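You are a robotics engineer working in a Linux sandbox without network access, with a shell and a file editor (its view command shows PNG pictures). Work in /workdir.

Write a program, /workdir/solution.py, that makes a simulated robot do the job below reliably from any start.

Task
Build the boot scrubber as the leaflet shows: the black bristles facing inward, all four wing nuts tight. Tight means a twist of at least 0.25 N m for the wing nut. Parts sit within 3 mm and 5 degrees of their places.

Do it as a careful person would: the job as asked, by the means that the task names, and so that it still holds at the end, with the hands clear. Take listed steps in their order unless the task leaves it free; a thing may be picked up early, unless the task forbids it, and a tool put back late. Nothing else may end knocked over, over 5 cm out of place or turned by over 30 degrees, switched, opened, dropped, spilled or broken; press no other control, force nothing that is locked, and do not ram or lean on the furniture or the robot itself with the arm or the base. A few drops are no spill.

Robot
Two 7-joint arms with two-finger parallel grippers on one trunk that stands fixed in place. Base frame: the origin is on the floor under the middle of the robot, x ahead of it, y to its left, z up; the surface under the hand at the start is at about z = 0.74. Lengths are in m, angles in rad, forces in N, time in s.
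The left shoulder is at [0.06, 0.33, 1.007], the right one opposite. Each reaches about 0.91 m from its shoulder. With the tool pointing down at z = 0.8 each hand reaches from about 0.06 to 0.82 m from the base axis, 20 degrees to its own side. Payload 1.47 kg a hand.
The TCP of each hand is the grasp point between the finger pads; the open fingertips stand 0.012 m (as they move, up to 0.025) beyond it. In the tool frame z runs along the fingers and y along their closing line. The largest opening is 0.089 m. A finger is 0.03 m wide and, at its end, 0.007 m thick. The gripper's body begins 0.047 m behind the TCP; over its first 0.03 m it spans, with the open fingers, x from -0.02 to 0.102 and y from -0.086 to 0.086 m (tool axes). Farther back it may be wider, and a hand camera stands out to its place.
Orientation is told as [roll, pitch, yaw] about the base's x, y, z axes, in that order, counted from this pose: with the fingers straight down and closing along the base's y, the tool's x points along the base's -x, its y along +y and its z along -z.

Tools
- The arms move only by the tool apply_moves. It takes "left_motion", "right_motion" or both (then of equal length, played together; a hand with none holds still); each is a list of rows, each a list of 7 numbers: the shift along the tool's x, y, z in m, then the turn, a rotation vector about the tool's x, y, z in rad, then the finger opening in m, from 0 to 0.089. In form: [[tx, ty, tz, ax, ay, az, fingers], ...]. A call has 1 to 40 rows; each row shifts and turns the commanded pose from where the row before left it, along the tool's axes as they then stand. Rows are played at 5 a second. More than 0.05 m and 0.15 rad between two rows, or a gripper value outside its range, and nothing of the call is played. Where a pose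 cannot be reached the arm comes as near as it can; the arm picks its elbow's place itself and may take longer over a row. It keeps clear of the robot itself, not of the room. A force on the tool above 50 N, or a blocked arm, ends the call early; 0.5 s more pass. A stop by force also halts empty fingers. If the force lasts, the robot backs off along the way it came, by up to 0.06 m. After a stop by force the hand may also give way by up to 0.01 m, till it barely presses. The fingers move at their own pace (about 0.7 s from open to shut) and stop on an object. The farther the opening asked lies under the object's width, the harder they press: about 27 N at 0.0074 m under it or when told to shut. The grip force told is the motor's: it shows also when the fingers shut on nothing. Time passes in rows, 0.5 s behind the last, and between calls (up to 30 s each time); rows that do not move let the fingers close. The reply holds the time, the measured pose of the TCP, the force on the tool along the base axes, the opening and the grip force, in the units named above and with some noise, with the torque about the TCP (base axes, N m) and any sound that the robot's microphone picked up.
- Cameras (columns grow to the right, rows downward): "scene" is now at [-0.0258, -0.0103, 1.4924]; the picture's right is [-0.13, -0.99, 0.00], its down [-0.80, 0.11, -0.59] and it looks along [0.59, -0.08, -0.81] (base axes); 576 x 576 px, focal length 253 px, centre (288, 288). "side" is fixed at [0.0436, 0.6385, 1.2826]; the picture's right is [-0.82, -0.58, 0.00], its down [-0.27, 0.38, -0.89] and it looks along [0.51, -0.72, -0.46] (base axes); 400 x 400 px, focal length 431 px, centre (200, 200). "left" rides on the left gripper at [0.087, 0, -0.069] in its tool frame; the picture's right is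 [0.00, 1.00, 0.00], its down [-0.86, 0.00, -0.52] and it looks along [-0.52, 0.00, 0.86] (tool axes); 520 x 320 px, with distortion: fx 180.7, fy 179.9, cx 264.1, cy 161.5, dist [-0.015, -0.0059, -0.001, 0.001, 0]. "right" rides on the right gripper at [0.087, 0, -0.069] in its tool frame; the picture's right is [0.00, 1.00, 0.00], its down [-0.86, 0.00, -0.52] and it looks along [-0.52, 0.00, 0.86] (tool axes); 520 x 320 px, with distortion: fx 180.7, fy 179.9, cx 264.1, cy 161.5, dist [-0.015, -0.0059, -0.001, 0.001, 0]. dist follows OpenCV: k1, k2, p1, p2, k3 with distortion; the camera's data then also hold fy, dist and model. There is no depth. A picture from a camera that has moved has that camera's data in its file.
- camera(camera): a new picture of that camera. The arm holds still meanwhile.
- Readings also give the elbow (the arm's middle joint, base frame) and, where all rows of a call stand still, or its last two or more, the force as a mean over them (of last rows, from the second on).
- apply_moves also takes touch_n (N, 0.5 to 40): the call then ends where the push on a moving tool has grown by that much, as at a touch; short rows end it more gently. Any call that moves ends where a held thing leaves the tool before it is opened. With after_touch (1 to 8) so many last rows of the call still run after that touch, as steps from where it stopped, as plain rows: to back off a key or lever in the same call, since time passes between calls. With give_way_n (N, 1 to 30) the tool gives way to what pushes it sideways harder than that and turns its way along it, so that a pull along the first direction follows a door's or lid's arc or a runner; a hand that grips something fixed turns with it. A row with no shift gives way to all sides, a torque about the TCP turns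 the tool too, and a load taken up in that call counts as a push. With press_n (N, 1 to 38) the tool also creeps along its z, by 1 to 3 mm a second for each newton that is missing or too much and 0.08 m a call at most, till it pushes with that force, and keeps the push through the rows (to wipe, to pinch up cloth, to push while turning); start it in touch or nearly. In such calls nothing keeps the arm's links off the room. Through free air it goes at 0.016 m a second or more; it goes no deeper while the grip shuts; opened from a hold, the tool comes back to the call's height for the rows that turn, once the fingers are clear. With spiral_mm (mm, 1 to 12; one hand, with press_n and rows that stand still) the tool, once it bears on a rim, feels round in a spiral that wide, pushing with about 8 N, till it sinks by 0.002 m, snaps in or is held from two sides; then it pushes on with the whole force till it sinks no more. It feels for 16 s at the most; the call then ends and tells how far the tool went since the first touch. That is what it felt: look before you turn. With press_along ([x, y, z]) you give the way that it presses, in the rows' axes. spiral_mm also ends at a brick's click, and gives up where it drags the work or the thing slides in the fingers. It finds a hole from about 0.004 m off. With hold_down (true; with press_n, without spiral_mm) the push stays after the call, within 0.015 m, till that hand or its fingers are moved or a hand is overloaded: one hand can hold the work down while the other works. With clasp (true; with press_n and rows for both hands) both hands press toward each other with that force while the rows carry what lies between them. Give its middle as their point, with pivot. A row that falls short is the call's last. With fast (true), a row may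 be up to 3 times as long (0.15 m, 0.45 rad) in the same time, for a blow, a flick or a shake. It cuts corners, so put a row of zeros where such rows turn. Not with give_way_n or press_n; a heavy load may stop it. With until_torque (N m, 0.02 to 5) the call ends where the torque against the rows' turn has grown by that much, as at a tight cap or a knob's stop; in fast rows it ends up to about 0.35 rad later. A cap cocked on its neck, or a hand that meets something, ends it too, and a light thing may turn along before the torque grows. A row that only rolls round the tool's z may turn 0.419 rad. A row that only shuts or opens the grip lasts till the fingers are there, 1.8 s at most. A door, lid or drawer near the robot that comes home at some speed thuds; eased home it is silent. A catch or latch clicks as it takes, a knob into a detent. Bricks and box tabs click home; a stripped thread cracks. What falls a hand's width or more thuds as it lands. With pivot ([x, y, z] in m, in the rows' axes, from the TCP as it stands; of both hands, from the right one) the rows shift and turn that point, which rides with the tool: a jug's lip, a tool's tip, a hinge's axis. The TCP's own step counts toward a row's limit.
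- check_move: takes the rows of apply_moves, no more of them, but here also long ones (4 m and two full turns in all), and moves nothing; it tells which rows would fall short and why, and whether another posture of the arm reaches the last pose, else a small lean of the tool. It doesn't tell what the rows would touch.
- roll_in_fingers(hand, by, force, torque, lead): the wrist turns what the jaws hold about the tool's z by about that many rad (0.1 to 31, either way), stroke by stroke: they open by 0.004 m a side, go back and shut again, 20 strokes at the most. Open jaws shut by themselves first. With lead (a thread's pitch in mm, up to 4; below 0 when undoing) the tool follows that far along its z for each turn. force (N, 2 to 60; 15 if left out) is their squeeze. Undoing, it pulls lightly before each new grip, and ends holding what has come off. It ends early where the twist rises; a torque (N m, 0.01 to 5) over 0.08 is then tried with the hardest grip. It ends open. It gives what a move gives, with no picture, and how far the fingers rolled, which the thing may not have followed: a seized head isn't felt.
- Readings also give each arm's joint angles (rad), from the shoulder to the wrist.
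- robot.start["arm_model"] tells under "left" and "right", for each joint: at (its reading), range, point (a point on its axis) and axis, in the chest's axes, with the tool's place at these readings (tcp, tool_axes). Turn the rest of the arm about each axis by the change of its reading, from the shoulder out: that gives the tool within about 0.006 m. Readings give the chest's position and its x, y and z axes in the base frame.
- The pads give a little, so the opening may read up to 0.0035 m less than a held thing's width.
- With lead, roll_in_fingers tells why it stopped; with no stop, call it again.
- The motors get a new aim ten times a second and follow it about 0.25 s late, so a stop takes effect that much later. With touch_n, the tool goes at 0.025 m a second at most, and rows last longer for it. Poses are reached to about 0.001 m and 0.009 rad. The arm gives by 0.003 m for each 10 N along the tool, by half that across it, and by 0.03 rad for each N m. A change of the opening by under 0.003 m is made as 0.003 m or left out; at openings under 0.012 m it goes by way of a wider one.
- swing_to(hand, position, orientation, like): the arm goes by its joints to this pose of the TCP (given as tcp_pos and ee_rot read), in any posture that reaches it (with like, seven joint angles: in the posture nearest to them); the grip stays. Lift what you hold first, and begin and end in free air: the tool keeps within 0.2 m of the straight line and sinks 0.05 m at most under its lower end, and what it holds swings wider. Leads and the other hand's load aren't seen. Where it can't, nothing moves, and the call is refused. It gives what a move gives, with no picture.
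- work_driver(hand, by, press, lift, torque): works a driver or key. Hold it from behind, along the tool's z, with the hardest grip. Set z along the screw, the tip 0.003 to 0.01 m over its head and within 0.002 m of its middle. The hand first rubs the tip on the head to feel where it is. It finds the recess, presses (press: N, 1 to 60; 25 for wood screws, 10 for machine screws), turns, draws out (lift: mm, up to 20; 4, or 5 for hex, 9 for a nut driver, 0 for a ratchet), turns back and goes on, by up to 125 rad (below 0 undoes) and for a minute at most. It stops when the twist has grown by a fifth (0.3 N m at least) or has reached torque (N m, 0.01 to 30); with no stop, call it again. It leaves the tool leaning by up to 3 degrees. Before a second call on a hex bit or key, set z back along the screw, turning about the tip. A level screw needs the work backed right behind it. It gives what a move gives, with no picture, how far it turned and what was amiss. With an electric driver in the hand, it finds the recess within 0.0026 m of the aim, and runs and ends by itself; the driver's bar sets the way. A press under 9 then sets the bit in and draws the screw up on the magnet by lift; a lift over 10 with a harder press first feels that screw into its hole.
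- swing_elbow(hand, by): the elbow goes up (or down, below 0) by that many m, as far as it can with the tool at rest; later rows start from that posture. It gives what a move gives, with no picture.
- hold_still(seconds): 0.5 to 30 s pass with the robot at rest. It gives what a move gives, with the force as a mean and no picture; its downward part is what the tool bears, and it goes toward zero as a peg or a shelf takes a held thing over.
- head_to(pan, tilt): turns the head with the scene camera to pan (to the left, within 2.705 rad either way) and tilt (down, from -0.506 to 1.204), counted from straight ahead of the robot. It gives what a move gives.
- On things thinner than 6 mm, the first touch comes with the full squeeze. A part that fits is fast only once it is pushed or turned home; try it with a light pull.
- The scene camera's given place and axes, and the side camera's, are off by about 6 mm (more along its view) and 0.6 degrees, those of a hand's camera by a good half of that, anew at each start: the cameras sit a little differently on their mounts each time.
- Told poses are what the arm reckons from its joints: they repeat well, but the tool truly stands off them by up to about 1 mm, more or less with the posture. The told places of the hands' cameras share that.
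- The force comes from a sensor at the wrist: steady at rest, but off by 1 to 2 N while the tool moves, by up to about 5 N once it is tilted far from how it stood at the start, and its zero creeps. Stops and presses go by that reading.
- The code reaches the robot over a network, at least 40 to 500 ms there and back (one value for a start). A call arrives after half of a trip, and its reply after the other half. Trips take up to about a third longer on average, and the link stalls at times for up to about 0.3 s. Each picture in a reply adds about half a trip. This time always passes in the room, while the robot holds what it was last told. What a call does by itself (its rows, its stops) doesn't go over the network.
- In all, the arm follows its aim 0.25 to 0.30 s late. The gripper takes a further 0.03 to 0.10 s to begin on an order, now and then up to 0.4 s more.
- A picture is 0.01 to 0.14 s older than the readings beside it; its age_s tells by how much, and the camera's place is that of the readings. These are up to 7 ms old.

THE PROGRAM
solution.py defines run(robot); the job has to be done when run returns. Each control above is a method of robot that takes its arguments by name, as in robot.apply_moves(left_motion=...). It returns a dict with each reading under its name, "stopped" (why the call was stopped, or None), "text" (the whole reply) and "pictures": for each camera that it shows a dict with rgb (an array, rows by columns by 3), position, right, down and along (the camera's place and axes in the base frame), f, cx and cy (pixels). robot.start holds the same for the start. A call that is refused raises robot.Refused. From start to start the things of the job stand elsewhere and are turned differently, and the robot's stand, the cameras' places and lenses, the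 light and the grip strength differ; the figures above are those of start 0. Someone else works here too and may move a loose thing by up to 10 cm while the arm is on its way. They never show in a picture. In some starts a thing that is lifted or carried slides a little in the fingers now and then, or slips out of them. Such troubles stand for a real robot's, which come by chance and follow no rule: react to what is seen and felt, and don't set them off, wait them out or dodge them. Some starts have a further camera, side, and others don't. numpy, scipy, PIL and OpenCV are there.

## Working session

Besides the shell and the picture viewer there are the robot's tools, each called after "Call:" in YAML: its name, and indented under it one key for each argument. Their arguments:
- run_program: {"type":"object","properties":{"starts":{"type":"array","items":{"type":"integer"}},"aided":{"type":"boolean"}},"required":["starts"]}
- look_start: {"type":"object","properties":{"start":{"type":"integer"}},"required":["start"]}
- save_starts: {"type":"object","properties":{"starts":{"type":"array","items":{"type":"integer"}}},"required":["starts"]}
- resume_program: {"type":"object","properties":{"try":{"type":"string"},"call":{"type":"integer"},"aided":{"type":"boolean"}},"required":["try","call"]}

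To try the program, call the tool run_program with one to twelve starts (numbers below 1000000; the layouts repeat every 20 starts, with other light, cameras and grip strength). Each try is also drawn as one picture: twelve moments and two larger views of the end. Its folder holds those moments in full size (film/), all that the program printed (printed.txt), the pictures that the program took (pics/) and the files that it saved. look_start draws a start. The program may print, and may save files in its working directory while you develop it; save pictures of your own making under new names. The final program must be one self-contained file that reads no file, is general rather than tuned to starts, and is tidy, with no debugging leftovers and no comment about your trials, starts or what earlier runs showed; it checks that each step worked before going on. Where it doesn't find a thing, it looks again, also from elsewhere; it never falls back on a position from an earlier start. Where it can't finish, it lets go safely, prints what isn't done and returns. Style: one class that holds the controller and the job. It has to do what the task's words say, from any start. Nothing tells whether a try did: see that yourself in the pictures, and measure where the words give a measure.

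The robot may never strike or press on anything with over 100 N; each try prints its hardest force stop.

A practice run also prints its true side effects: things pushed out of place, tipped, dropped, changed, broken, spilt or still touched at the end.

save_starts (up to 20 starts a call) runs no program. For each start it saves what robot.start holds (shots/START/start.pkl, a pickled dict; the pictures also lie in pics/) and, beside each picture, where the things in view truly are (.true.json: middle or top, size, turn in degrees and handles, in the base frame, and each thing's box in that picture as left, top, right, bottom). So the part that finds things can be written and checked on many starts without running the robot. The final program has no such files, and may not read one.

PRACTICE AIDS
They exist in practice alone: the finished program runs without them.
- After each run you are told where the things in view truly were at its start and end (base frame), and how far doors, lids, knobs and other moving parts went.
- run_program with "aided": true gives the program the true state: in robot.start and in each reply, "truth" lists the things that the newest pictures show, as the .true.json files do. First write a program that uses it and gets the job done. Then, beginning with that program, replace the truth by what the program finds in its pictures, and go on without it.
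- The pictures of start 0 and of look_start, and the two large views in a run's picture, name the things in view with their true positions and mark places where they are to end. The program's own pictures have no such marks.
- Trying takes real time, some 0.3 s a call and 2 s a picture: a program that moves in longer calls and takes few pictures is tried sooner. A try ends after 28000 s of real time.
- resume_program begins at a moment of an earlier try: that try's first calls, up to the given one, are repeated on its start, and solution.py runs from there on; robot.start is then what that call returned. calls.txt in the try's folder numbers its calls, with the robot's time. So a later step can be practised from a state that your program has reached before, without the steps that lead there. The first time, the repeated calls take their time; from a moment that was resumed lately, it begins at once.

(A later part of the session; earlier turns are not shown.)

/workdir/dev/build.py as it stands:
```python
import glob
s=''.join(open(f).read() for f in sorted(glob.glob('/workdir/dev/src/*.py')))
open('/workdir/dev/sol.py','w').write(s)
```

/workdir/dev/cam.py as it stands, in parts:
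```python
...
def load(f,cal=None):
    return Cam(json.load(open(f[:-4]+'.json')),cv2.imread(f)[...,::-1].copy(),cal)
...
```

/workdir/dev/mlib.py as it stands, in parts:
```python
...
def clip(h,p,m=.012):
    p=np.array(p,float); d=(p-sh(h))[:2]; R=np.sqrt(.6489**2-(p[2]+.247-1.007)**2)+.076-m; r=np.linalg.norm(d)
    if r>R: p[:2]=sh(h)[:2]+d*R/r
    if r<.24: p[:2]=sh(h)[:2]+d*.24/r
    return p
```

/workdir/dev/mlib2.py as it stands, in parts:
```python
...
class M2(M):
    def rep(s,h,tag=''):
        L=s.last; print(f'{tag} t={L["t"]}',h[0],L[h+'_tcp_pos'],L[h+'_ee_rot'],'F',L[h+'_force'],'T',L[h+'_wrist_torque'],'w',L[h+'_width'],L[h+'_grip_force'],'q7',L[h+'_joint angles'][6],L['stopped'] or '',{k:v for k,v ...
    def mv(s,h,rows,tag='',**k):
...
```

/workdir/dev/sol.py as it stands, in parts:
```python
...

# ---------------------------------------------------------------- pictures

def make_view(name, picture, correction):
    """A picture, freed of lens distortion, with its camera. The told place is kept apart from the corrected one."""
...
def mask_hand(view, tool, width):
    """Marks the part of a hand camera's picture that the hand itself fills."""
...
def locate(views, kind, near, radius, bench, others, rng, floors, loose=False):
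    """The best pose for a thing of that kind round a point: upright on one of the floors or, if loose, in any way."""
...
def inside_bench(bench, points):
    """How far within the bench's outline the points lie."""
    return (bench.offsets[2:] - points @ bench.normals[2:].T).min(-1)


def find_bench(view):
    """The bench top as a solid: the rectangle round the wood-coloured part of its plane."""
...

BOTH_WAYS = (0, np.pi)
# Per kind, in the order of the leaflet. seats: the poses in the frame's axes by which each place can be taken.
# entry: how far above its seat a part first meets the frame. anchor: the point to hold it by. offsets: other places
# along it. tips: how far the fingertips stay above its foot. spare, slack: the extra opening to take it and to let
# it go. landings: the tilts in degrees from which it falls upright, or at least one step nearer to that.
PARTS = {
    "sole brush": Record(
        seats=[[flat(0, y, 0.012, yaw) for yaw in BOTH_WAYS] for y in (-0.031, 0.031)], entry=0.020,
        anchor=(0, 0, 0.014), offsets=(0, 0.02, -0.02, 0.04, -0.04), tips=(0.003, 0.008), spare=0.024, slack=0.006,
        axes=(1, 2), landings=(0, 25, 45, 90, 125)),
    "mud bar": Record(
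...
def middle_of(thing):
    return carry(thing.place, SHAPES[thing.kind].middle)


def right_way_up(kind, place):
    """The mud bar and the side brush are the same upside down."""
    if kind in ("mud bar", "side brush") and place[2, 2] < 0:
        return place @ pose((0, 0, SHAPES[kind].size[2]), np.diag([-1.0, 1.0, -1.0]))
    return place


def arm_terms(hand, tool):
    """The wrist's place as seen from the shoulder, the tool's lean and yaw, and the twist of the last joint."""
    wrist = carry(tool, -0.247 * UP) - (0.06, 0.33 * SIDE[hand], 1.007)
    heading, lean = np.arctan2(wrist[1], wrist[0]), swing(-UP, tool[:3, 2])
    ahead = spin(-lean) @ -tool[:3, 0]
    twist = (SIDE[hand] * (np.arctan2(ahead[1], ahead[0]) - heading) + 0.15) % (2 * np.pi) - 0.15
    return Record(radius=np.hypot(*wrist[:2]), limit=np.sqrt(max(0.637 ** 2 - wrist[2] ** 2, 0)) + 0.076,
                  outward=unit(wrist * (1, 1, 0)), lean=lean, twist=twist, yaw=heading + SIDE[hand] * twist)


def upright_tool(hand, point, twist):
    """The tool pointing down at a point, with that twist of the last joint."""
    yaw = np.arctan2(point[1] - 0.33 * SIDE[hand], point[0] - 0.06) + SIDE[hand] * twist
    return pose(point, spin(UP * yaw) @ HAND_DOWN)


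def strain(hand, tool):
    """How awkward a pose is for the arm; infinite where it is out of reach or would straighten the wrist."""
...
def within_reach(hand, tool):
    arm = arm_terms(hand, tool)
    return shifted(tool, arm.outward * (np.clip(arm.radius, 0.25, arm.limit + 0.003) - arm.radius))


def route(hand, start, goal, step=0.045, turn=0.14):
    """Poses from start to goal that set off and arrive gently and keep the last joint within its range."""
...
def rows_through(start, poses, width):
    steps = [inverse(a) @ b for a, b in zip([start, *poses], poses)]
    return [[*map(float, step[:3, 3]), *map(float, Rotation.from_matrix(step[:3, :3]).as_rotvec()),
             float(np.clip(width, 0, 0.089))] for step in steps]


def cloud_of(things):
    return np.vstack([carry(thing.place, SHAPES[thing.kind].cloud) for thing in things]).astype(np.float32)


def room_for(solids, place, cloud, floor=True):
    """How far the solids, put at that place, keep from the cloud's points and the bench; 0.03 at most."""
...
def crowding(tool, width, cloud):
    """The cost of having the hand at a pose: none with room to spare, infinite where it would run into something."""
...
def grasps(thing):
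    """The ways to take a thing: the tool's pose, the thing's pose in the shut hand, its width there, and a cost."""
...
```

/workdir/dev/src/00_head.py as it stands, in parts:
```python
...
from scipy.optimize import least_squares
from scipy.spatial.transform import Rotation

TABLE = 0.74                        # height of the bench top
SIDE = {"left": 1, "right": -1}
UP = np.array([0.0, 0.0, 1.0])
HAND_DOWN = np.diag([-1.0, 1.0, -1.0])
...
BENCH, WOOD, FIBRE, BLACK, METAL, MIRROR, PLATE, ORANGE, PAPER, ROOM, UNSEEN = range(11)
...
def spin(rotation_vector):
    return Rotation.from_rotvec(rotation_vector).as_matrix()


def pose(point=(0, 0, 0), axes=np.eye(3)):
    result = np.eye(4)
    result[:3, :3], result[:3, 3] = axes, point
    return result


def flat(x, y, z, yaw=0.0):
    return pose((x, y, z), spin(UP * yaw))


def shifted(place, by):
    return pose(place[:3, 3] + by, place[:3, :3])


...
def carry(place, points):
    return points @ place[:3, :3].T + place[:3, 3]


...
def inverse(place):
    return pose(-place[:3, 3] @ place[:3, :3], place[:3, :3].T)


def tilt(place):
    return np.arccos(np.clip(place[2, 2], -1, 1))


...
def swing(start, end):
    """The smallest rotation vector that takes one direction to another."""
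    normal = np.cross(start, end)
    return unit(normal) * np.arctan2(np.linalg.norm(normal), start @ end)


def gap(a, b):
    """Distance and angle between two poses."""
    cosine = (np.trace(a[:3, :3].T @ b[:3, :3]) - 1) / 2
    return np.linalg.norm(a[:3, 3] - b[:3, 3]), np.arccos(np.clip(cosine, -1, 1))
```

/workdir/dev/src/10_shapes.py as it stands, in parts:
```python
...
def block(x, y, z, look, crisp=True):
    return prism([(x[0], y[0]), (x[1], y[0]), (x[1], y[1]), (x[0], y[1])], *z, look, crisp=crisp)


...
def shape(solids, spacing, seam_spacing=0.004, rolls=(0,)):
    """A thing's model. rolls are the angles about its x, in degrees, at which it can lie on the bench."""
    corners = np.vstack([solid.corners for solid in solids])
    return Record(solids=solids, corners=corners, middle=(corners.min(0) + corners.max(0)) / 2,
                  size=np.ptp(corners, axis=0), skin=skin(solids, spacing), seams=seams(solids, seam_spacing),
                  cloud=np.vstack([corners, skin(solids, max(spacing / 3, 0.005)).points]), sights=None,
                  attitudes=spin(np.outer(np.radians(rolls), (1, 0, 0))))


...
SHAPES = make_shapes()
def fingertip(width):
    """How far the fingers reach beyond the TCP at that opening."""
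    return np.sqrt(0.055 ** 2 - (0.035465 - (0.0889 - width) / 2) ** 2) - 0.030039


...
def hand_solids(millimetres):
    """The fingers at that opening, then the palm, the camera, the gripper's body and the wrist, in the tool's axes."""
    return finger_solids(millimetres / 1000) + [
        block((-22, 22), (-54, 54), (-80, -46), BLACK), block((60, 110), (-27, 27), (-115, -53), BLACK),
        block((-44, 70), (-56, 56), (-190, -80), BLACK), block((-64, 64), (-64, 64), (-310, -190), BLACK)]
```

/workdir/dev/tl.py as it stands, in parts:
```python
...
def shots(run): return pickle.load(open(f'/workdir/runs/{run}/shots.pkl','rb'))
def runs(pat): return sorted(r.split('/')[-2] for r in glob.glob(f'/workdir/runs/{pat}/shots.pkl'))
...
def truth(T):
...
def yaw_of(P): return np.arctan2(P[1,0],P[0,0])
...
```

```bash
cd /workdir/dev; ls ../shots | head -30 | tr '\n' ' '; ls ../shots/3 ../shots/3/pics; cat > t_reach.py <<'E'
from tl import *
import json
for n in range(20):
    J=json.load(open(glob.glob(f'../shots/{n}/pics/*scene.true.json')[0])); J=J if isinstance(J,list) else J.get('things',J)
    T=truth(J); F=[t for t in T if t.kind=='frame']
    if not F: print(n,'no frame'); continue
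    F=F[0].place; out=[]
    for flip in (0,np.pi):
      o=[]
      for x in (-.065,.065):
        for y in(-.105,.105):
            p=carry(F,np.array([x,y,0])); o.append('%.3f/%.3f'%tuple(np.hypot(p[0]-.06,p[1]-.33*s) for s in (1,-1)))
      out=out or o
    print(n,F[:2,3],int(np.degrees(yaw_of(F))),*out)
E
python t_reach.py
```

```text
0 1 10 11 12 13 14 15 16 17 18 19 2 3 4 5 6 7 8 9 ../shots/3:
pics
start.pkl

../shots/3/pics:
000_left.json
000_left.png
000_left.true.json
000_right.json
000_right.png
000_right.true.json
000_scene.json
000_scene.png
000_scene.true.json
000_side.json
000_side.png
000_side.true.json
0 [ 0.48 -0.04] 89 0.683/0.570 0.536/0.388 0.610/0.634 0.439/0.477
1 [ 0.52 -0.04] 78 0.715/0.583 0.538/0.421 0.664/0.662 0.469/0.524
2 [0.5  0.08] -7 0.499/0.473 0.411/0.646 0.609/0.566 0.539/0.718
3 [0.46 0.03] 9 0.544/0.432 0.382/0.557 0.622/0.552 0.487/0.654
4 [0.45 0.02] 1 0.533/0.411 0.388/0.559 0.620/0.523 0.501/0.646
5 [0.45 0.05] 0 0.502/0.422 0.367/0.581 0.594/0.528 0.485/0.662
6 [0.57 0.03] 0 0.604/0.516 0.489/0.646 0.706/0.632 0.611/0.742
7 [0.58 0.03] -178 0.611/0.742 0.713/0.639 0.492/0.642 0.614/0.520
8 [ 0.42 -0.01] -97 0.372/0.480 0.553/0.604 0.462/0.368 0.618/0.519
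9 [0.5  0.03] -6 0.540/0.449 0.431/0.609 0.643/0.553 0.555/0.690
10 [0.41 0.13] 1 0.415/0.456 0.295/0.632 0.511/0.548 0.420/0.701
11 [0.63 0.09] 178 0.650/0.820 0.719/0.700 0.523/0.728 0.606/0.588
12 [ 0.48 -0.05] -89 0.447/0.464 0.613/0.625 0.548/0.379 0.690/0.565
13 [0.42 0.08] 1 0.466/0.427 0.331/0.594 0.557/0.528 0.450/0.670
14 [ 0.42 -0.08] -1 0.591/0.325 0.424/0.461 0.667/0.444 0.524/0.552
15 [0.56 0.07] -3 0.559/0.523 0.464/0.673 0.668/0.630 0.590/0.759
16 [0.51 0.03] -6 0.545/0.461 0.442/0.622 0.650/0.564 0.568/0.702
17 [0.5  0.07] -95 0.391/0.587 0.590/0.718 0.458/0.481 0.637/0.634
18 [0.56 0.04] 0 0.584/0.507 0.469/0.643 0.686/0.621 0.591/0.736
19 [ 0.52 -0.01] 3 0.598/0.454 0.455/0.576 0.687/0.575 0.567/0.675
```

```bash
cd /workdir/dev; python - <<'E'
s=open('src/00_head.py').read()
s=s.replace('''    return Rotation.from_rotvec(rotation_vector).as_matrix()
''','''    if np.ndim(rotation_vector) == 1:
        return cv2.Rodrigues(np.array(rotation_vector, float))[0]
    return Rotation.from_rotvec(rotation_vector).as_matrix()
''')
s=s.replace('''    normal = np.cross(start, end)
''','''    normal = start[[1, 2, 0]] * end[[2, 0, 1]] - start[[2, 0, 1]] * end[[1, 2, 0]]
''')
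open('src/00_head.py','w').write(s)
s=open('src/40_plan.py').read()
s=s.replace("0.637 ** 2","0.642 ** 2")
open('src/40_plan.py','w').write(s)
E
cat > src/50_job.py <<'E'
# ---------------------------------------------------------------- the controller and the job

class Scrubber:
    def __init__(self, robot):
        self.robot = robot
        self.readings = dict(robot.start)
        self.rng = np.random.default_rng(0)
        self.corrections = {name: np.zeros(6) for name in ("scene", "left", "right")}
        self.bench = self.frame = None
        self.things = []                # everything believed to be on the bench; seat is set once a part is mounted
        self.parked = set()

    # ------------------------------------------------------------ moving

    def call(self, control, **arguments):
        reply = getattr(self.robot, control)(**arguments)
        self.readings.update(reply)
        return reply

    def tool(self, hand):
        axes = Rotation.from_euler("xyz", self.readings[hand + "_ee_rot"]).as_matrix() @ HAND_DOWN
        return pose(self.readings[hand + "_tcp_pos"], axes)

    def width(self, hand):
        return self.readings[hand + "_width"]

    def play(self, hand, rows, **options):
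        """Plays the rows; gives the reason if they were cut short."""
        self.parked.discard(hand)
        for first in range(0, len(rows), 40):
            stopped = self.call("apply_moves", **{hand + "_motion": rows[first:first + 40]}, **options)["stopped"]
            if stopped:
                return stopped
        return None

    def follow(self, hand, poses, opening, **options):
        return self.play(hand, rows_through(self.tool(hand), [*poses, poses[-1]], opening), **options)

    def glide(self, hand, goal, opening, step=0.02, **options):
        return self.follow(hand, route(hand, self.tool(hand), goal, step, 0.1), opening, **options)

    def settle(self, hand, goal, opening):
        """Works off what is left between the tool and the goal."""
        for _ in range(3):
            distance, angle = gap(self.tool(hand), goal)
            if distance < 0.0003 and angle < 0.003 or self.glide(hand, goal, opening):
                return

    def fingers(self, hand, opening):
        self.play(hand, [[0, 0, 0, 0, 0, 0, float(np.clip(opening, 0, 0.089))]])

    def can_follow(self, hand, goals):
        """Whether the arm can pass through these poses."""
        poses = [self.tool(hand)]
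        for goal in goals:
            *way, last = route(hand, poses[-1], goal, 0.35, 1.2)
            poses += [*(within_reach(hand, point) for point in way), last]
        rows = rows_through(poses[0], poses[1:], self.width(hand))
        try:
            return "short" not in self.robot.check_move(**{hand + "_motion": rows})["text"]
        except self.robot.Refused:
            return False

    def cloud(self, without=None):
        return cloud_of([thing for thing in self.things if thing is not without])

    def travel(self, hand, goal, opening, held=None):
        """Goes up, across and down to the goal, high enough to clear everything with the hand and what it holds."""
        start, cloud = self.tool(hand), self.cloud(held) if self.things else np.zeros((0, 3))
        solids = hand_solids(round(1000 * (self.width(hand) if held else max(opening, self.width(hand)))))

        def room(tool):
            load = room_for(SHAPES[held.kind].hull, tool @ held.hold, cloud) if held else 1
            return min(room_for(solids, tool, cloud[::2]), load)

        for height in np.arange(min(start[2, 3], goal[2, 3]), 1.16, 0.012):
            over = [within_reach(hand, shifted(end, UP * max(height - end[2, 3], 0))) for end in (start, goal)]
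            if all(room(within_reach(hand, tool)) > 0.016 for tool in [over[0], *route(hand, *over, 0.04, 0.4)]):
                break
        poses = [start]
        for corner in (*over, goal):
            if max(gap(poses[-1], corner)) > 0.0005:
                *way, last = route(hand, poses[-1], corner, 0.035 if held else 0.045, 0.13)
                poses += [*(within_reach(hand, tool) for tool in way), last]
        return self.follow(hand, poses[1:] or [goal], opening)

    def park(self, hand):
        if hand not in self.parked:
            self.travel(hand, upright_tool(hand, (0.24, 0.48 * SIDE[hand], 1.05), 0.9), 0.06)
            self.parked.add(hand)

    def take_turn(self, hand):
        self.park("left" if hand == "right" else "right")

    # ------------------------------------------------------------ seeing

    def look(self, camera):
        view = make_view(camera, self.robot.camera(camera=camera)["pictures"][camera], self.corrections[camera])
        if camera in SIDE:
            mask_hand(view, self.tool(camera), self.width(camera))
        return view

    def look_at_bench(self, tilt_down=0.95):
        for hand in sorted(SIDE, key=lambda hand: -SIDE[hand] * self.tool(hand)[1, 3]):
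            self.park(hand)
        self.call("head_to", pan=0.0, tilt=tilt_down)
        return self.look("scene")

    def look_from(self, hand, point, twist=None):
        """A picture with the hand as near above the point as reach and room allow."""
        now, cloud = arm_terms(hand, self.tool(hand)).twist, self.cloud()
        twists = sorted(np.arange(0.4, 5.7, 0.4), key=lambda t: abs(t - (now if twist is None else twist)))
        for rise, twist in itertools.product(np.arange(0, 0.25, 0.03), twists[:5]):
            tool = within_reach(hand, upright_tool(hand, point + UP * rise, twist))
            if room_for(hand_solids(70), tool, cloud) > 0.02:
                break
        self.take_turn(hand)
        self.travel(hand, tool, 0.07)
        return self.look(hand)

    def look_round(self, hand, point, height, count=2):
        """Pictures of a point from several sides."""
        now = arm_terms(hand, self.tool(hand)).twist
        far = within_reach(hand, upright_tool(hand, point + UP * height, now))
        first = 0.6 if np.linalg.norm(far[:2, 3] - point[:2]) > 0.03 else np.clip(now, 0.6, 5.4)
        views = []
        for k in range(count):
            twist = first + (1.4 if first < 3 else -1.4) * k
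            aside = upright_tool(hand, point, twist)[:3, 1] * 0.03 * (-1) ** k
            views.append(self.look_from(hand, point + aside + UP * height, twist))
        return views

    def floors_near(self, point, others, loose):
        """Heights at which something near that point could rest."""
        tops = [thing.place[2, 3] + TOPS[thing.kind] for thing in others if thing.kind in TOPS
                and np.linalg.norm(cloud_of([thing])[:, :2] - point[:2], axis=1).min() < 0.05]
        if loose and others:
            cloud = cloud_of(others)
            near = cloud[(np.linalg.norm(cloud[:, :2] - point[:2], axis=1) < 0.09) & (cloud[:, 2] < TABLE + 0.11), 2]
            tops += [*self.rng.choice(near, 6)] if len(near) else []
        return np.array([TABLE] * max(len(tops), 1) + tops)

    def add_thing(self, kind, place):
        self.things.append(Record(kind=kind, place=right_way_up(kind, place), seat=None, hold=None))
        return self.things[-1]

    def loose(self, kind):
        return [thing for thing in self.things if thing.kind == kind and thing.seat is None]

    def forget(self, things):
        self.things = [thing for thing in self.things if not any(thing is other for other in things)]

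    def spot(self, views, kinds, loose=False):
        """Notes where things of these kinds seem to be, the most convincing first."""
        kinds = list(kinds)
        while kinds:
            finds = {kind: locate(views, kind, np.array([0.55, 0, TABLE + 0.02]), 0.9, self.bench, self.things,
                                  self.rng, [TABLE + 0.004 * (kind == "mud bar")], loose) for kind in dict.fromkeys(kinds)}
            finds = {kind: find for kind, find in finds.items() if find and find.quality > 0.5}
            if not finds:
                return
            kind = max(finds, key=lambda kind: finds[kind].quality)
            self.add_thing(kind, finds[kind].place)
            kinds.remove(kind)

    def measure_frame(self, hand, known):
        """Measures the frame from several sides, and with it how the hand's camera sits on its mount."""
        middle = middle_of(self.frame) * (1, 1, 0)
        stops = [(0.5, -0.09, 0.06, 0.93), (1.8, -0.02, -0.09, 0.98), (3.1, 0.0, 0.0, 0.91), (4.4, -0.08, -0.03, 0.91),
                 (5.6, -0.03, 0.09, 0.99)]
        views = [self.look_from(hand, middle + (x, y * SIDE[hand], z), twist) for twist, x, y, z in stops]
        guesses, spread = [self.frame.place], [0.002, 0.002, 0.0004, 0.001, 0.001, 0.005]
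        if not known:
            others = [thing for thing in self.things if thing is not self.frame]
            find = locate(views, "frame", middle + UP * TABLE, 0.25, self.bench, others, self.rng, [TABLE])
            if not find:
                return False
            guesses, spread = [find.place, find.place @ flat(-0.0252, 0, 0, np.pi)], [0.01, 0.01, *spread[2:5], 0.05]
        fits = [fit_edges(views, SHAPES["frame"], guess, spread, (12, 8, 5, 3, 2, 1.5), self.loose_brushes(),
                          (self.corrections[hand], [0.004, 0.004, 0.006, 0.008, 0.008, 0.008])) for guess in guesses]
        place, support, correction = max(fits, key=lambda fit: fit[1])
        if support < 0.6:
            return False
        self.move_frame(place)
        self.corrections[hand] = correction
        return True

    def loose_brushes(self):
        return [thing for thing in self.things if "brush" in thing.kind]

    def move_frame(self, place):
        for thing in self.things:
            if thing.seat is not None:
                thing.place = place @ inverse(self.frame.place) @ thing.place
        self.frame.place = place

    def survey(self):
        """Finds the bench and all that is on it, and sets the three cameras right by the frame."""
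        for tilt_down in (0.95, 0.85, 1.05):
            view = self.look_at_bench(tilt_down)
            self.bench, self.things = find_bench(view), []
            if not self.bench:
                continue
            self.spot([view], ["leaflet"])
            self.spot([view], ["frame"])
            self.frame = next(iter(self.loose("frame")), None)
            if self.frame and self.measure_frame("left", False) and self.measure_frame("right", True):
                break
        else:
            raise RuntimeError("the frame was not found")
        view = self.look_at_bench(tilt_down)
        self.corrections["scene"] = fit_edges([view], SHAPES["frame"], self.frame.place, np.zeros(6), (12, 8, 5, 3, 1.5),
                                              mount=(np.zeros(6), [0.006, 0.006, 0.012, 0.012, 0.012, 0.012]))[2]
        self.bench, self.things = find_bench(view) or self.bench, [self.frame]
        for kinds in (["leaflet"], ["sole brush", "side brush"] * 2, ["peg board"], ["rest"]):
            self.spot([view], kinds)
        for rest in self.loose("rest"):
            self.add_thing("mud bar", shifted(rest.place, UP * 0.004))
        self.spot([view], ["wing nut"] * 4)

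    def recognise(self, views, kind, near, radius):
        """The pose of the thing of that kind that the close views show near a point, if there is one."""
        model, others = SHAPES[kind], [thing for thing in self.things if thing.kind != kind or thing.seat is not None]
        screens, fits, tried = [thing for thing in others if thing.kind != "leaflet"], [], []
        for _ in range(3):
            for loose in (False, True):
                find = locate(views, kind, near, radius, self.bench, others + tried, self.rng,
                              self.floors_near(near, others, loose), loose)
                if find and find.quality > 0.4:
                    step = model.size[0] / 40
                    place, support, _ = fit_edges(views, model, find.place, [step + 0.002, step + 0.002, 0.002 + 0.003 * loose,
                                                  0.15 * loose, 0.15 * loose, 0.1], (7, 4, 2.5, 1.5), screens)
                    fits.append(Record(kind=kind, place=place, support=support, merit=support - 0.07 * loose))
            best = max(fits, key=lambda fit: fit.merit, default=None)
            if not best or best.support > 0.5:
                return best and right_way_up(kind, best.place)
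            tried.append(max(fits[-2:], key=lambda fit: fit.merit))
        return None

    def nearer_hand(self, point):
        return min(SIDE, key=lambda hand: np.hypot(point[0] - 0.06, point[1] - 0.33 * SIDE[hand]))

    def inspect(self, thing, hand=None):
        """Looks closely where the thing should be, and round it. Tells whether it is there, and notes how it lies."""
        point = middle_of(thing)
        hand = hand or self.nearer_hand(point)
        small = thing.kind == "wing nut"
        for radius, height in ((0.05, 0.06 if small else 0.11), (0.16, 0.13 if small else 0.17)):
            views = self.look_round(hand, point, height)
            place = self.recognise(views, thing.kind, point, radius + SHAPES[thing.kind].size[0] / 3)
            if place is not None:
                thing.place = place
                self.forget([other for other in self.loose(thing.kind) if other is not thing
                             and np.linalg.norm(middle_of(other) - middle_of(thing)) < 0.02])
                return radius < 0.1 or self.inspect_again(thing, hand)
        return False

    def inspect_again(self, thing, hand):
        point = middle_of(thing)
        views = self.look_round(hand, point, 0.06 if thing.kind == "wing nut" else 0.11)
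        place = self.recognise(views, thing.kind, point, 0.03 + SHAPES[thing.kind].size[0] / 3)
        if place is not None:
            thing.place = place
        return place is not None

    def overviews(self):
        """Ever more thorough looks over the whole bench."""
        yield [self.look_at_bench()]
        for hand in SIDE:
            for x, y in itertools.product((0.35, 0.58), (0.05, 0.28, 0.5)):
                yield self.look_round(hand, np.array([x, y * SIDE[hand], TABLE]), 0.24)

    def find(self, kind):
        """A loose part of that kind, seen from close by."""
        overviews = self.overviews()
        while True:
            while self.loose(kind):
                plans = [(self.plan_mounting(thing, SIDE, False), thing) for thing in self.loose(kind)]
                plan, thing = min(plans, key=lambda pair: pair[0].cost if pair[0] else np.inf)
                if self.inspect(thing, plan and plan.hand):
                    return thing
                self.forget([thing])
            views = next(overviews, None)
            if not views:
                raise RuntimeError(f"no loose {kind} was found")
            self.spot(views, [kind] * (len(self.free_seats(kind)) + 1), loose=True)

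    def track(self, thing, view, reach=7):
        """Follows small shifts of a lying thing in a new picture. Tells whether it is still there."""
        level = np.abs(thing.place[2, :3])
        spread = np.r_[0.003 * (1 - level) + 0.0003, 0.05 * level + 0.003]
        screens = [other for other in self.things if other is not thing and other.kind not in ("leaflet", "wing nut")]
        place, support, _ = fit_edges([view], SHAPES[thing.kind], thing.place, spread, (reach, 3, 1.5), screens)
        if support < 0.5 or gap(place, thing.place)[0] > 0.008:
            return False
        thing.place = place
        return True

    def measure_hold(self, hand, thing, view):
        """Measures how the thing sits in the fingers, where it may have slid or swung. Tells whether it is seen there."""
        if abs(self.width(hand) - thing.width) > 0.004:
            return False
        tool, closing = self.tool(hand), np.abs(thing.hold[1, :3])
        down, small = np.abs(thing.hold[2, :3]), thing.kind == "wing nut"
        spread = np.r_[0.0012 - 0.0006 * closing + 0.002 * down, 0.012 + 0.06 * closing + 0.03 * small]
        pinch = pose((0, 0, fingertip(thing.width) - 0.008))
        best = (None, 0, -1)
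        for shift, sag, swung in sorted(itertools.product((0, 0.008, -0.008), (0, 0.005, 0.011, -0.005), (0, 0.12, -0.12)),
                                        key=np.count_nonzero):
            guess = tool @ pinch @ pose((shift, 0, sag), spin((0, swung, 0))) @ inverse(pinch) @ thing.hold
            place, support, _ = fit_edges([view], SHAPES[thing.kind], guess, spread, (10, 5, 2.5, 1.5))
            merit = support - 0.03 * np.count_nonzero((shift, sag, swung))
            best = max(best, (place, support, merit), key=lambda fit: fit[2])
            if best[1] > 0.8:
                break
        if best[1] < 0.45:
            return False
        thing.place, thing.hold = best[0], inverse(tool) @ best[0]
        return True

    def track_frame(self, view):
        screens = [thing for thing in self.things if thing.kind in PARTS]
        place, support, _ = fit_edges([view], SHAPES["frame"], self.frame.place, [0.001, 0.001, 0, 0, 0, 0.003],
                                      (4, 2.5, 1.5), screens)
        if support > 0.4:
            self.move_frame(place)
        return support > 0.4

    # ------------------------------------------------------------ choosing grasps

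    def free_seats(self, kind):
        taken = [thing.seat for thing in self.things if thing.kind == kind]
        return [seat for seat in range(len(PARTS[kind].seats)) if seat not in taken]

    def cheapest(self, thing, hands, follow_up, check):
        """The cheapest grasp together with what follow_up makes of it: a record with cost and poses, or None."""
        cloud, sequels, plans = self.cloud(thing), {}, []
        cloud = cloud[np.linalg.norm(cloud - middle_of(thing), axis=1) < 0.35]
        options = [(grasp.cost + strain(hand, grasp.tool), hand, grasp) for grasp in grasps(thing) for hand in hands]
        for cost, hand, grasp in sorted(options, key=lambda option: option[0]):
            if cost >= min([plan.cost for plan in plans], default=np.inf):
                break
            key = hand, grasp.hold.tobytes()
            if sequels.get(key, True) is None:
                continue
            cost += crowding(grasp.tool, grasp.opening, cloud)
            if cost < np.inf and key not in sequels:
                sequels[key] = follow_up(hand, grasp)
            if cost < np.inf and sequels[key]:
                plan = Record(**{**vars(sequels[key]), "cost": cost + sequels[key].cost}, hand=hand, grasp=grasp)
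                if plan.cost < min([other.cost for other in plans], default=np.inf) and (
                        not check or self.can_follow(hand, [grasp.tool, *plan.poses])):
                    plans.append(plan)
        return plans[-1] if plans else None

    def plan_mounting(self, thing, hands, check=True):
        """How to take the thing and put it straight on a free seat, if that can be done."""
        part, cloud = PARTS[thing.kind], self.cloud(thing)

        def seating(hand, grasp):
            if grasp.axis != part.axes[0] or tilt(grasp.hold @ HAND_DOWN_POSE if False else FLIP @ grasp.hold) > 0.55:
                return None
            options = []
            for seat in self.free_seats(thing.kind):
                if thing.kind == "wing nut" and not self.stroke_range(hand, seat, cloud):
                    continue
                for local in part.seats[seat]:
                    tool = self.frame.place @ local @ inverse(grasp.hold)
                    over = shifted(tool, UP * (part.entry + 0.004))
                    cost = max(strain(hand, tool), strain(hand, over)) + 2 * gap(tool, grasp.tool)[0]
                    cost += 0.1 * abs(arm_terms(hand, tool).twist - arm_terms(hand, grasp.tool).twist)
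                    options.append(Record(cost=cost, seat=seat, local=local, poses=[over, tool]))
            best = None
            for option in sorted(options, key=lambda option: option.cost):
                if option.cost >= (best.cost if best else np.inf):
                    break
                option.cost += crowding(option.poses[1], grasp.width + part.slack, cloud) / 2
                best = option if option.cost < (best.cost if best else np.inf) else best
            return best

        return self.cheapest(thing, hands, seating, check)

    def free_spots(self, thing):
        """Points of the bench with room all round, the nearest first."""
        cloud = self.cloud(thing)
        spots = np.array(list(itertools.product(np.arange(0.25, 0.72, 0.025), np.arange(-0.6, 0.6, 0.025), [TABLE])))
        room = KDTree(cloud[cloud[:, 2] < TABLE + 0.1, :2]).query(spots[:, :2])[0]
        room = np.minimum(room, inside_bench(self.bench, spots)) - SHAPES[thing.kind].size[0] / 2
        costs = 3 * np.linalg.norm(spots - middle_of(thing), axis=1) + 60 * np.maximum(0.045 - room, 0)
        return [(costs[k], spots[k]) for k in np.argsort(costs) if room[k] > 0.012]

    def plan_relay(self, thing):
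        """How to set the thing down so that it stands upright, or nearer to that, and within reach of a free seat."""
        part, cloud, model = PARTS[thing.kind], self.cloud(thing), SHAPES[thing.kind]
        spots, now = self.free_spots(thing), np.degrees(tilt(thing.place))
        if now < 8:
            hands = [hand for hand in SIDE if self.serves(hand, thing.kind, cloud)]
            spots = [(cost, spot) for cost, spot in spots if np.linalg.norm(spot - middle_of(thing)) > 0.05 and any(
                strain(hand, upright_tool(hand, spot + UP * 0.1, 3)) < 0.5 for hand in hands)]

        def landing(hand, grasp):
            for rank, angle in enumerate(part.landings or (0,)):
                for sign in (1, -1) if angle else (1,):
                    attitude = spin((sign * np.radians(angle), 0, 0))
                    tool = pose(axes=attitude) @ inverse(grasp.hold)
                    lean = np.arccos(-tool[2, 2])
                    if angle > max(now - 25, 0) or lean > 1.1:
                        continue
                    tips = np.vstack([solid.corners for solid in hand_solids(round(1000 * (grasp.width + part.slack)))])
                    drop = max(carry(pose(axes=attitude), model.corners)[:, 2].min() - carry(tool, tips)[:, 2].min() + 0.002, 0)
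                    if drop > 0.008:
                        continue
                    foot = -attitude @ model.middle * (1, 1, 0) - UP * ((model.corners @ attitude[2]).min() - drop)
                    options = [(cost + strain(hand, tool), tool) for cost, spot in spots[:120:2]
                               for yaw in np.arange(12) * np.pi / 6
                               for tool in [flat(*spot, yaw) @ pose(foot, attitude) @ inverse(grasp.hold)]]
                    for cost, tool in sorted(options, key=lambda option: option[0])[:25]:
                        if cost < np.inf and crowding(tool, grasp.width + part.slack, cloud) < 1.5:
                            return Record(cost=cost + angle / 25 + 4 * (angle > 60) + 200 * drop,
                                          poses=[shifted(tool, UP * 0.02), tool])
            return None

        return self.cheapest(thing, SIDE, landing, True)

    def serves(self, hand, kind, cloud):
        """Whether the hand can work at a free seat of that kind."""
        if kind == "wing nut":
            return any(self.stroke_range(hand, seat, cloud) for seat in self.free_seats(kind))
        return any(strain(hand, upright_tool(hand, (self.frame.place @ PARTS[kind].seats[seat][0])[:3, 3] + UP * 0.08, 3))
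                   < np.inf for seat in self.free_seats(kind))

    def stroke_range(self, hand, seat, cloud):
        """The twists at which a tightening half turn on that stud begins and ends, if the hand can make one."""
        point = (self.frame.place @ PARTS["wing nut"].seats[seat][0])[:3, 3] + UP * NUT_HOLD
        if strain(hand, upright_tool(hand, point + UP * 0.02, 3)) == np.inf:
            return None
        tall = cloud[cloud[:, 2] > point[2] + 0.01]
        twists = 0.3 + np.arange(14) * np.pi / 8
        costs = [crowding(upright_tool(hand, point, twist), 0.055, tall) for twist in twists]
        cost, low = min((max(costs[k:k + 9]) + 0.1 * abs(k - 3), twists[k]) for k in range(6))
        return (low, low + np.pi)[::-SIDE[hand]] if cost < np.inf else None

    # ------------------------------------------------------------ handling

    def pick(self, thing, plan):
        """Takes the thing as planned and lifts it. Tells whether it is held, and how is known."""
        hand, grasp = plan.hand, plan.grasp
        relative = inverse(thing.place) @ grasp.tool
        top = carry(inverse(grasp.tool) @ thing.place, SHAPES[thing.kind].corners)[:, 2].min()
        back = pose((0, 0, top - fingertip(grasp.opening) - 0.018))
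        self.take_turn(hand)
        self.travel(hand, within_reach(hand, grasp.tool @ back), grasp.opening)
        if not self.track(thing, self.look(hand)):
            return False
        goal = thing.place @ relative
        near = goal @ pose((0, 0, back[2, 3] + 0.012))
        self.glide(hand, near, grasp.opening, touch_n=6)
        self.settle(hand, near, grasp.opening)
        beyond = pose((0, 0, 0.004 + fingertip(grasp.width) - fingertip(grasp.opening)) * UP * grasp.low)
        touched = self.glide(hand, goal @ beyond, grasp.opening, 0.005 if grasp.low else 0.01, touch_n=4 if grasp.low else 6)
        short = (inverse(self.tool(hand)) @ goal)[2, 3]
        if touched and short > 0.004:
            self.glide(hand, within_reach(hand, goal @ back), grasp.opening)
            return False
        self.settle(hand, shifted(goal, UP * 0.0005 * grasp.low), grasp.opening)
        self.fingers(hand, 0)
        thing.hold, thing.width = grasp.hold, grasp.width
        if abs(self.width(hand) - grasp.width) < 0.004:
            thing.width = self.width(hand)
            self.glide(hand, within_reach(hand, shifted(self.tool(hand), UP * 0.02)), 0, 0.008)
            if self.measure_hold(hand, thing, self.look(hand)):
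                return True
            if self.width(hand) > 0.002:
                self.glide(hand, goal, 0, 0.008, touch_n=5)
        self.let_go(hand, thing, grasp.opening)
        return False

    def let_go(self, hand, thing, opening):
        """Opens the fingers and draws them back along their length, clear of the thing."""
        self.fingers(hand, opening)
        tool = self.tool(hand)
        top = carry(inverse(tool) @ thing.place, SHAPES[thing.kind].corners)[:, 2].min()
        self.glide(hand, tool @ pose((0, 0, np.clip(top - fingertip(opening) - 0.008, -0.06, -0.01))), opening, 0.012)
        thing.hold = None

    def carry_to(self, hand, thing, goal):
        """Carries the held thing. If it slips out, notes where and tells so."""
        stopped = self.travel(hand, goal, 0, thing)
        thing.place = self.tool(hand) @ thing.hold
        if self.width(hand) < thing.width - 0.003:
            thing.place = flat(*thing.place[:2, 3], TABLE)
            thing.hold = None
        return thing.hold is not None

    def relay(self, thing, plan):
        hand = plan.hand
        if not self.pick(thing, plan):
            return
        goal = plan.poses[1]
        if self.carry_to(hand, thing, plan.poses[0]):
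            self.glide(hand, shifted(goal, UP * -0.002), 0, 0.005, touch_n=4)
            thing.place = self.tool(hand) @ thing.hold
            self.let_go(hand, thing, thing.width + PARTS[thing.kind].slack)

    def insert(self, thing, plan):
        """Lowers the held part onto its seat, looking at part and frame before each push. Tells whether it went home."""
        hand, part = plan.hand, PARTS[thing.kind]
        home = 0.011 if thing.kind == "wing nut" else 0.0015       # a nut sinks only as far as the thread
        if not self.carry_to(hand, thing, within_reach(hand, self.frame.place @ shifted(plan.local, UP * (part.entry + 0.012)) @ inverse(thing.hold))):
            return False
        misses = 0
        for _ in range(10):
            view = self.look(hand)
            if not self.measure_hold(hand, thing, view):
                return False
            self.track_frame(view)
            seat = self.frame.place @ plan.local
            height = max(inverse(seat)[2] @ thing.place @ (x, 0, 0, 1) for x in SHAPES[thing.kind].size[0] * np.array((-0.4, 0.4)))
            if height < home:
                return True
            goal = seat @ inverse(thing.hold)
            if height > part.entry - 0.004:
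                aside = 0.0004 * misses * spin(UP * 2.4 * misses)[0] * (misses > 1)
                goal = shifted(goal, aside)
                over = shifted(goal, UP * (part.entry + 0.002))
                far = gap(self.tool(hand), over)[0] > 0.014
                self.glide(hand, shifted(self.tool(hand), UP * (over[2, 3] - self.tool(hand)[2, 3]).clip(0)), 0) if misses else None
                self.settle(hand, over, 0)
                self.glide(hand, shifted(goal, UP * -0.002), 0, 0.006, touch_n=4 if thing.kind == "wing nut" else 7)
                misses += 1
            else:
                self.glide(hand, shifted(goal, UP * -0.002), 0, 0.004, touch_n=14)
        return False

    def is_seated(self, thing, plan):
        """Looks whether the part that was let go sits on its seat."""
        seat = self.frame.place @ plan.local
        screens = [other for other in self.things if other is not thing and other.kind != "leaflet"]
        tool = self.tool(plan.hand)
        self.glide(plan.hand, within_reach(plan.hand, shifted(tool, UP * 0.03)), self.width(plan.hand))
        place, support, _ = fit_edges([self.look(plan.hand)], SHAPES[thing.kind], thing.place,
                                      [0.001, 0.001, 0.003, 0.02, 0.03, 0.01], (5, 2.5, 1.5), screens)
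        thing.place = place
        off = inverse(seat) @ place
        limit = 0.012 if thing.kind == "wing nut" else 0.0025
        return support > 0.5 and np.hypot(*off[:2, 3]) < 0.0025 and abs(off[2, 3]) < limit and tilt(off) < 0.06

    def tighten(self, hand, thing):
        """Runs the nut down its stud in half turns and pulls it tight. Tells whether it is tight on the brush."""
        begin, end = self.stroke_range(hand, thing.seat, self.cloud(thing))
        seat = (self.frame.place @ PARTS["wing nut"].seats[thing.seat][0])[:3, 3]
        point = np.r_[seat[:2], thing.place[2, 3] + NUT_HOLD]
        level = upright_tool(hand, point, end)
        left = np.arctan2(thing.place[:3, 0] @ level[:3, 0], -thing.place[:3, 0] @ level[:3, 1] * -1) % np.pi
        start = upright_tool(hand, point, end + SIDE[hand] * left)
        self.travel(hand, shifted(start, UP * 0.025), 0.056)
        self.settle(hand, shifted(start, UP * 0.025), 0.056)
        self.glide(hand, start, 0.056, 0.008, touch_n=5)
        for _ in range(30):
            self.settle(hand, start, 0.056)
            self.fingers(hand, 0)
            if abs(self.width(hand) - 0.041) > 0.004:
                break
            low = self.tool(hand)[2, 3] - NUT_HOLD - seat[2] < 0.002
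            count = int(left / (0.1 if low else 0.39)) + 1
            stopped = self.play(hand, [[0, 0, 0, 0, 0, left / count, 0]] * count, press_n=4, until_torque=0.4)
            point[2] = max(self.tool(hand)[2, 3], seat[2] + NUT_HOLD - 0.002)
            if stopped:
                self.call("hold_still", seconds=1.0)
                thing.place = self.tool(hand) @ flat(0, 0, NUT_HOLD, np.pi / 2) @ FLIP
                self.let_go(hand, thing, 0.056)
                return True
            self.fingers(hand, 0.056)
            turned = arm_terms(hand, self.tool(hand)).twist
            start, left = upright_tool(hand, point, turned + SIDE[hand] * np.pi), abs(turned + SIDE[hand] * np.pi - end)
            self.play(hand, [[0, 0, 0, 0, 0, -np.pi / 8, 0.056]] * 8)
        self.let_go(hand, thing, 0.056)
        return False

    # ------------------------------------------------------------ the job

    def mount(self, kind):
        """Puts one more part of that kind in its place."""
        for _ in range(12):
            thing = self.find(kind)
            plan = self.plan_mounting(thing, SIDE)
            if not plan:
                plan = self.plan_relay(thing)
                if not plan:
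                    raise RuntimeError(f"there is no way to take the {kind}")
                self.relay(thing, plan)
            elif self.pick(thing, plan):
                home = self.insert(thing, plan)
                if thing.hold is None:
                    continue
                self.let_go(plan.hand, thing, thing.width + PARTS[kind].slack)
                if home and self.is_seated(thing, plan):
                    thing.seat = plan.seat
                    if kind != "wing nut" or self.tighten(plan.hand, thing):
                        return
                    raise RuntimeError("a nut did not tighten")
        raise RuntimeError(f"a {kind} would not go into its place")

    def work(self):
        try:
            self.survey()
            for kind in PARTS:
                while self.free_seats(kind):
                    self.mount(kind)
            print("The boot scrubber is built.")
        except (RuntimeError, self.robot.Refused) as trouble:
            print("Not finished:", trouble)
        for hand in SIDE:
            self.park(hand)


def run(robot):
    Scrubber(robot).work()
E
python - <<'E'
import os; os.chdir('/workdir/dev')
s=open('src/50_job.py').read()
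s=s.replace("tilt(grasp.hold @ HAND_DOWN_POSE if False else FLIP @ grasp.hold)","tilt(FLIP @ grasp.hold)")
open('src/50_job.py','w').write(s)
s=open('src/40_plan.py').read()
s=s.replace('BOTH_WAYS = (0, np.pi)\n','''BOTH_WAYS = (0, np.pi)
FLIP = pose(axes=HAND_DOWN)
TOPS = {"frame": 0.012, "peg board": 0.008, "rest": 0.004}      # where other things can stand on these
NUT_HOLD = 0.029                    # the TCP above the foot of a nut that is held by its wing tips
''')
open('src/40_plan.py','w').write(s)
s=open('src/00_head.py').read()
s=s.replace("from scipy.spatial.transform","from scipy.spatial import KDTree\nfrom scipy.spatial.transform")
open('src/00_head.py','w').write(s)
s=open('src/10_shapes.py').read()
s=s.replace("                  attitudes=spin","                  hull=[block(*zip(corners.min(0) * 1000, corners.max(0) * 1000), BLACK)],\n                  attitudes=spin")
open('src/10_shapes.py','w').write(s)
E
cat > devtail.py <<'E'


# ======== development logging
import pickle as _pk, time as _tm, traceback as _tb
np.set_printoptions(precision=4, suppress=True, linewidth=200)
_LOG = open('log.txt', 'w', buffering=1); _REC = []; _S = Record(depth=0, n=0, pics=0, truth={}, t=0)
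def _say(*a): print(f'{_S.n:4d} p{_S.pics:3d} {_S.t:6.0f}', ' ' * _S.depth, *a, file=_LOG)
def _short(x):
    if isinstance(x, np.ndarray) and x.shape == (4, 4): return f'<{x[0,3]:.4f} {x[1,3]:.4f} {x[2,3]:.4f} y{np.degrees(np.arctan2(x[1,0],x[0,0])):.1f} t{np.degrees(tilt(x)):.1f}>'
    if isinstance(x, Record):
        if hasattr(x, 'grasp'): g = x.grasp; return f'plan({x.hand} c{x.cost:.1f} seat{getattr(x,"seat","-")} ax{g.axis} off{g.offset} w{g.width:.3f} op{g.opening:.3f} gc{g.cost:.1f} {_short(g.tool)} tw{arm_terms(x.hand,g.tool).twist:.1f} -> {_short(x.poses[-1])} tw{arm_terms(x.hand,x.poses[-1]).twist:.1f})'
        if hasattr(x, 'kind'): return x.kind + _short(x.place)
        if hasattr(x, 'rgb'): return 'view'
    if isinstance(x, (list, tuple)): return '[' + ' '.join(_short(i) for i in x[:6]) + ']'
    if isinstance(x, dict): return ''
    if isinstance(x, float): return f'{x:.4f}'
    return str(x)
class _Proxy:
    def __init__(self, robot): self._r = robot; self.start = robot.start; self.Refused = robot.Refused
    def __getattr__(self, name):
        f = getattr(self._r, name)
        def g(**k):
            _S.n += 1
            try: r = f(**k)
            except self.Refused as e: _say('REFUSED', name, e); _REC.append((name, k, str(e))); raise
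            _S.t = r.get('t', _S.t); c = {a: b for a, b in r.items() if a != 'pictures'}
            c['pictures'] = {a: {**b, 'rgb': cv2.imencode('.png', b['rgb'])[1].tobytes()} for a, b in (r.get('pictures') or {}).items()}
            _S.pics += len(c['pictures']); _REC.append((name, k, c))
            if r.get('stopped'): _say('STOP', r['stopped'][:150], {a: b for a, b in k.items() if 'motion' not in a})
            if name == 'check_move' and 'short' in r['text']: _say('CHECK', r['text'][:200].replace('\n', ' '))
            for line in r.get('text', '').split('\n'):
                if 'sound' in line.lower() or 'heard' in line.lower(): _say('SOUND', line[:150])
            if r.get('truth'): _S.truth = r['truth']
            return r
        return g
def _wrap(name):
    f = getattr(Scrubber, name)
    def g(self, *a, **k):
        if name in _HEAD: _say('>', name, *map(_short, a))
        _S.depth += 1; t0 = _tm.process_time()
        try: r = f(self, *a, **k)
        finally: _S.depth -= 1
        extra = ''
        for x in a:
            if isinstance(x, Record) and hasattr(x, 'kind'):
                extra += ' ' + _short(x) + (' hold' + _short(FLIP @ x.hold) if getattr(x, 'hold', None) is not None else '')
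                c = [o for o in _S.truth if o['name'] == x.kind]
                if c and name in ('inspect', 'track', 'measure_hold', 'is_seated'):
                    o = min(c, key=lambda o: np.linalg.norm(middle_of(x) - o['centre'])); extra += f' ERR{((middle_of(x) - o["centre"]) * 1e3).round(1)} tt{o["tilt"]}'
        if name in ('survey', 'spot'): extra = ' '.join(_short(t) for t in self.things) if name == 'survey' else _short(self.things[-1:])
        if name in ('track_frame', 'measure_frame'): extra = _short(self.frame) + (str(self.corrections[a[0]]) if name == 'measure_frame' else '')
        _say(name, '=', _short(r), extra, f'cpu{_tm.process_time() - t0:.1f}')
        return r
    setattr(Scrubber, name, g)
_HEAD = ('mount', 'pick', 'insert', 'relay', 'tighten', 'hand_over')
for _n in ('survey', 'measure_frame', 'recognise', 'inspect', 'track', 'measure_hold', 'track_frame', 'plan_mounting', 'plan_relay', 'carry_to', 'is_seated', 'spot', 'plan_turning', 'is_on_seat') + _HEAD:
    if hasattr(Scrubber, _n): _wrap(_n)
_fit = fit_edges
def fit_edges(*a, **k):
    r = _fit(*a, **k); _S.sup = getattr(_S, 'sup', []) + [round(float(r[1]), 2)]; return r
_say0 = _say
def _say(*a):
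    sup = getattr(_S, 'sup', []); _S.sup = []; _say0(*a, *(['sup', sup[:8], len(sup)] if sup else []))
_play = Scrubber.play
def _p(self, hand, rows, **o):
    r = _play(self, hand, rows, **o)
    if o: _say('  play', len(rows), o, 'z%.4f' % self.tool(hand)[2, 3], 'w%.4f' % self.width(hand), 'F', self.readings[hand + '_force'], 'T', self.readings[hand + '_wrist_torque'], 'tw%.2f' % arm_terms(hand, self.tool(hand)).twist)
    return r
Scrubber.play = _p
def run(robot):
    job = Scrubber(_Proxy(robot))
    try: job.work()
    except Exception: _say(_tb.format_exc()); print(_tb.format_exc()[-600:])
    _say('END', [(t.kind, t.seat) for t in job.things if t.seat is not None])
    if not getattr(robot, 'replay', False): _pk.dump((dict(robot.start), _REC), open('rec.pkl', 'wb'))
E
cat > mk.sh <<'E'
cd /workdir/dev; python build.py; cat sol.py devtail.py > ../solution.py; python -c "import ast;ast.parse(open('/workdir/solution.py').read())"
E
sh mk.sh; cat > t_plan.py <<'E'
from tl import *
import json
for n in map(int,sys.argv[1:]):
    J=json.load(open(glob.glob(f'../shots/{n}/pics/*scene.true.json')[0])); J=J if isinstance(J,list) else J.get('things',J)
    S=shots([r for r in runs('00[67]*') if int(r.split('start')[1])%20==n][0])
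    job=Scrubber(Record(start={})); job.can_follow=lambda *a:True; sv=make_view('scene',S[0]['pic'],np.zeros(6)); job.bench=find_bench(sv)
    for t in truth(S[0]['truth']):
        if t.kind!='leaflet':
            th=job.add_thing(t.kind,t.place)
            if t.tilt>3: th.place=t.place@pose((0,0,0),spin((np.radians(t.tilt),0,0))); th.place[2,3]+=TABLE-carry(th.place,SHAPES[t.kind].corners)[:,2].min()
    job.frame=job.loose('frame')[0]; job.spot([sv],['leaflet'])
    for kind in PARTS:
        for t in job.loose(kind):
            t0=time.time(); p=job.plan_mounting(t,SIDE); t1=time.time()
            if p: print(n,kind,p.hand,p.seat,round(p.cost,1),round(p.grasp.cost,1),round(p.grasp.width,3),p.grasp.tool[:3,3].round(3),round(t1-t0,1)); t.seat=p.seat; t.place=job.frame.place@p.local
            else:
                p=job.plan_relay(t); print(n,kind,'RELAY',round(np.degrees(tilt(t.place))),p and (p.hand,round(p.cost,1),p.grasp.axis,np.degrees(tilt(p.grasp.tool@FLIP)).round(),np.degrees(tilt(p.poses[1]@FLIP)).round(),np.degrees(tilt(p.poses[1]@p.grasp.hold)).round()),round(t1-t0,1),round(time.time()-t1,1))
E
python t_plan.py 0 11 15 7
```

```text
0 sole brush left 0 0.8 0.0 0.05 [0.56 0.19 0.77] 0.1
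0 sole brush right 1 2.3 0.0 0.05 [ 0.55 -0.25  0.77] 0.3
0 mud bar left 0 1.3 0.0 0.006 [0.39 0.21 0.79] 0.2
0 side brush left 0 0.9 0.0 0.056 [0.57 0.29 0.77] 0.1
0 side brush right 1 1.1 0.0 0.056 [ 0.69 -0.39  0.77] 0.1
0 wing nut left 2 2.0 0.0 0.041 [ 0.66 -0.01  0.77] 0.4
0 wing nut right 1 2.2 0.9 0.041 [ 0.34 -0.34  0.77] 0.6
0 wing nut right 0 0.6 0.0 0.041 [ 0.34 -0.23  0.77] 0.1
0 wing nut right 3 1.2 0.0 0.041 [ 0.41 -0.5   0.77] 0.1
11 sole brush left 0 0.9 0.0 0.05 [0.61 0.5  0.77] 0.1
11 sole brush right 1 2.5 0.0 0.05 [ 0.67 -0.19  0.77] 0.2
11 mud bar left 0 2.9 0.2 0.006 [0.47 0.27 0.79] 0.5
11 side brush left 0 0.3 0.0 0.056 [0.63 0.29 0.77] 0.1
11 side brush right 1 0.7 0.0 0.056 [ 0.63 -0.32  0.77] 0.1
11 wing nut left 3 0.4 0.0 0.041 [0.44 0.04 0.77] 0.1
11 wing nut left 2 1.0 0.0 0.041 [ 0.53 -0.12  0.77] 0.2
11 wing nut RELAY 90 ('right', np.float64(3.5), 0, np.float64(0.0), np.float64(60.0), np.float64(30.0)) 0.0 0.1
11 wing nut left 0 0.8 0.0 0.041 [ 0.41 -0.02  0.77] 0.2
15 sole brush left 1 0.5 0.0 0.05 [0.62 0.3  0.77] 0.1
15 sole brush right 0 2.3 0.0 0.05 [ 0.6  -0.14  0.77] 0.5
15 mud bar left 0 0.6 0.0 0.006 [0.39 0.33 0.79] 0.1
15 side brush left 1 0.5 0.0 0.056 [0.55 0.39 0.77] 0.1
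15 side brush right 0 0.9 0.0 0.056 [ 0.61 -0.3   0.77] 0.1
15 wing nut left 1 1.3 0.0 0.041 [0.39 0.13 0.77] 0.5
15 wing nut right 0 0.7 0.0 0.041 [ 0.48 -0.38  0.77] 0.1
15 wing nut RELAY 124 ('right', np.float64(9.4), 0, np.float64(0.0), np.float64(34.0), np.float64(90.0)) 0.0 0.2
15 wing nut right 2 0.7 0.0 0.041 [ 0.34 -0.23  0.77] 0.1
7 sole brush left 0 0.5 0.0 0.05 [0.63 0.26 0.77] 0.1
7 sole brush right 1 2.2 0.0 0.05 [ 0.59 -0.18  0.77] 0.2
7 mud bar left 0 0.9 0.0 0.006 [0.43 0.25 0.79] 0.1
7 side brush left 0 0.7 0.0 0.056 [0.66 0.39 0.77] 0.1
7 side brush right 1 1.7 0.5 0.056 [ 0.76 -0.33  0.77] 0.1
7 wing nut right 3 0.7 0.0 0.041 [ 0.58 -0.42  0.77] 0.1
7 wing nut right 1 2.4 1.4 0.041 [ 0.39 -0.2   0.77] 0.9
7 wing nut right 2 1.3 0.0 0.041 [ 0.53 -0.3   0.77] 0.2
7 wing nut left 0 1.2 0.0 0.041 [ 0.44 -0.15  0.78] 0.1
```

```bash
cd /workdir/dev; python - <<'E'
s=open('src/50_job.py').read()
s=s.replace("        left = np.arctan2(thing.place[:3, 0] @ level[:3, 0], -thing.place[:3, 0] @ level[:3, 1] * -1) % np.pi\n","        left = (np.arctan2(*thing.place[1::-1, 0]) - np.arctan2(*level[1::-1, 1])) % np.pi\n")
open('src/50_job.py','w').write(s)
E
sh mk.sh
```

```text
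(no output)
```

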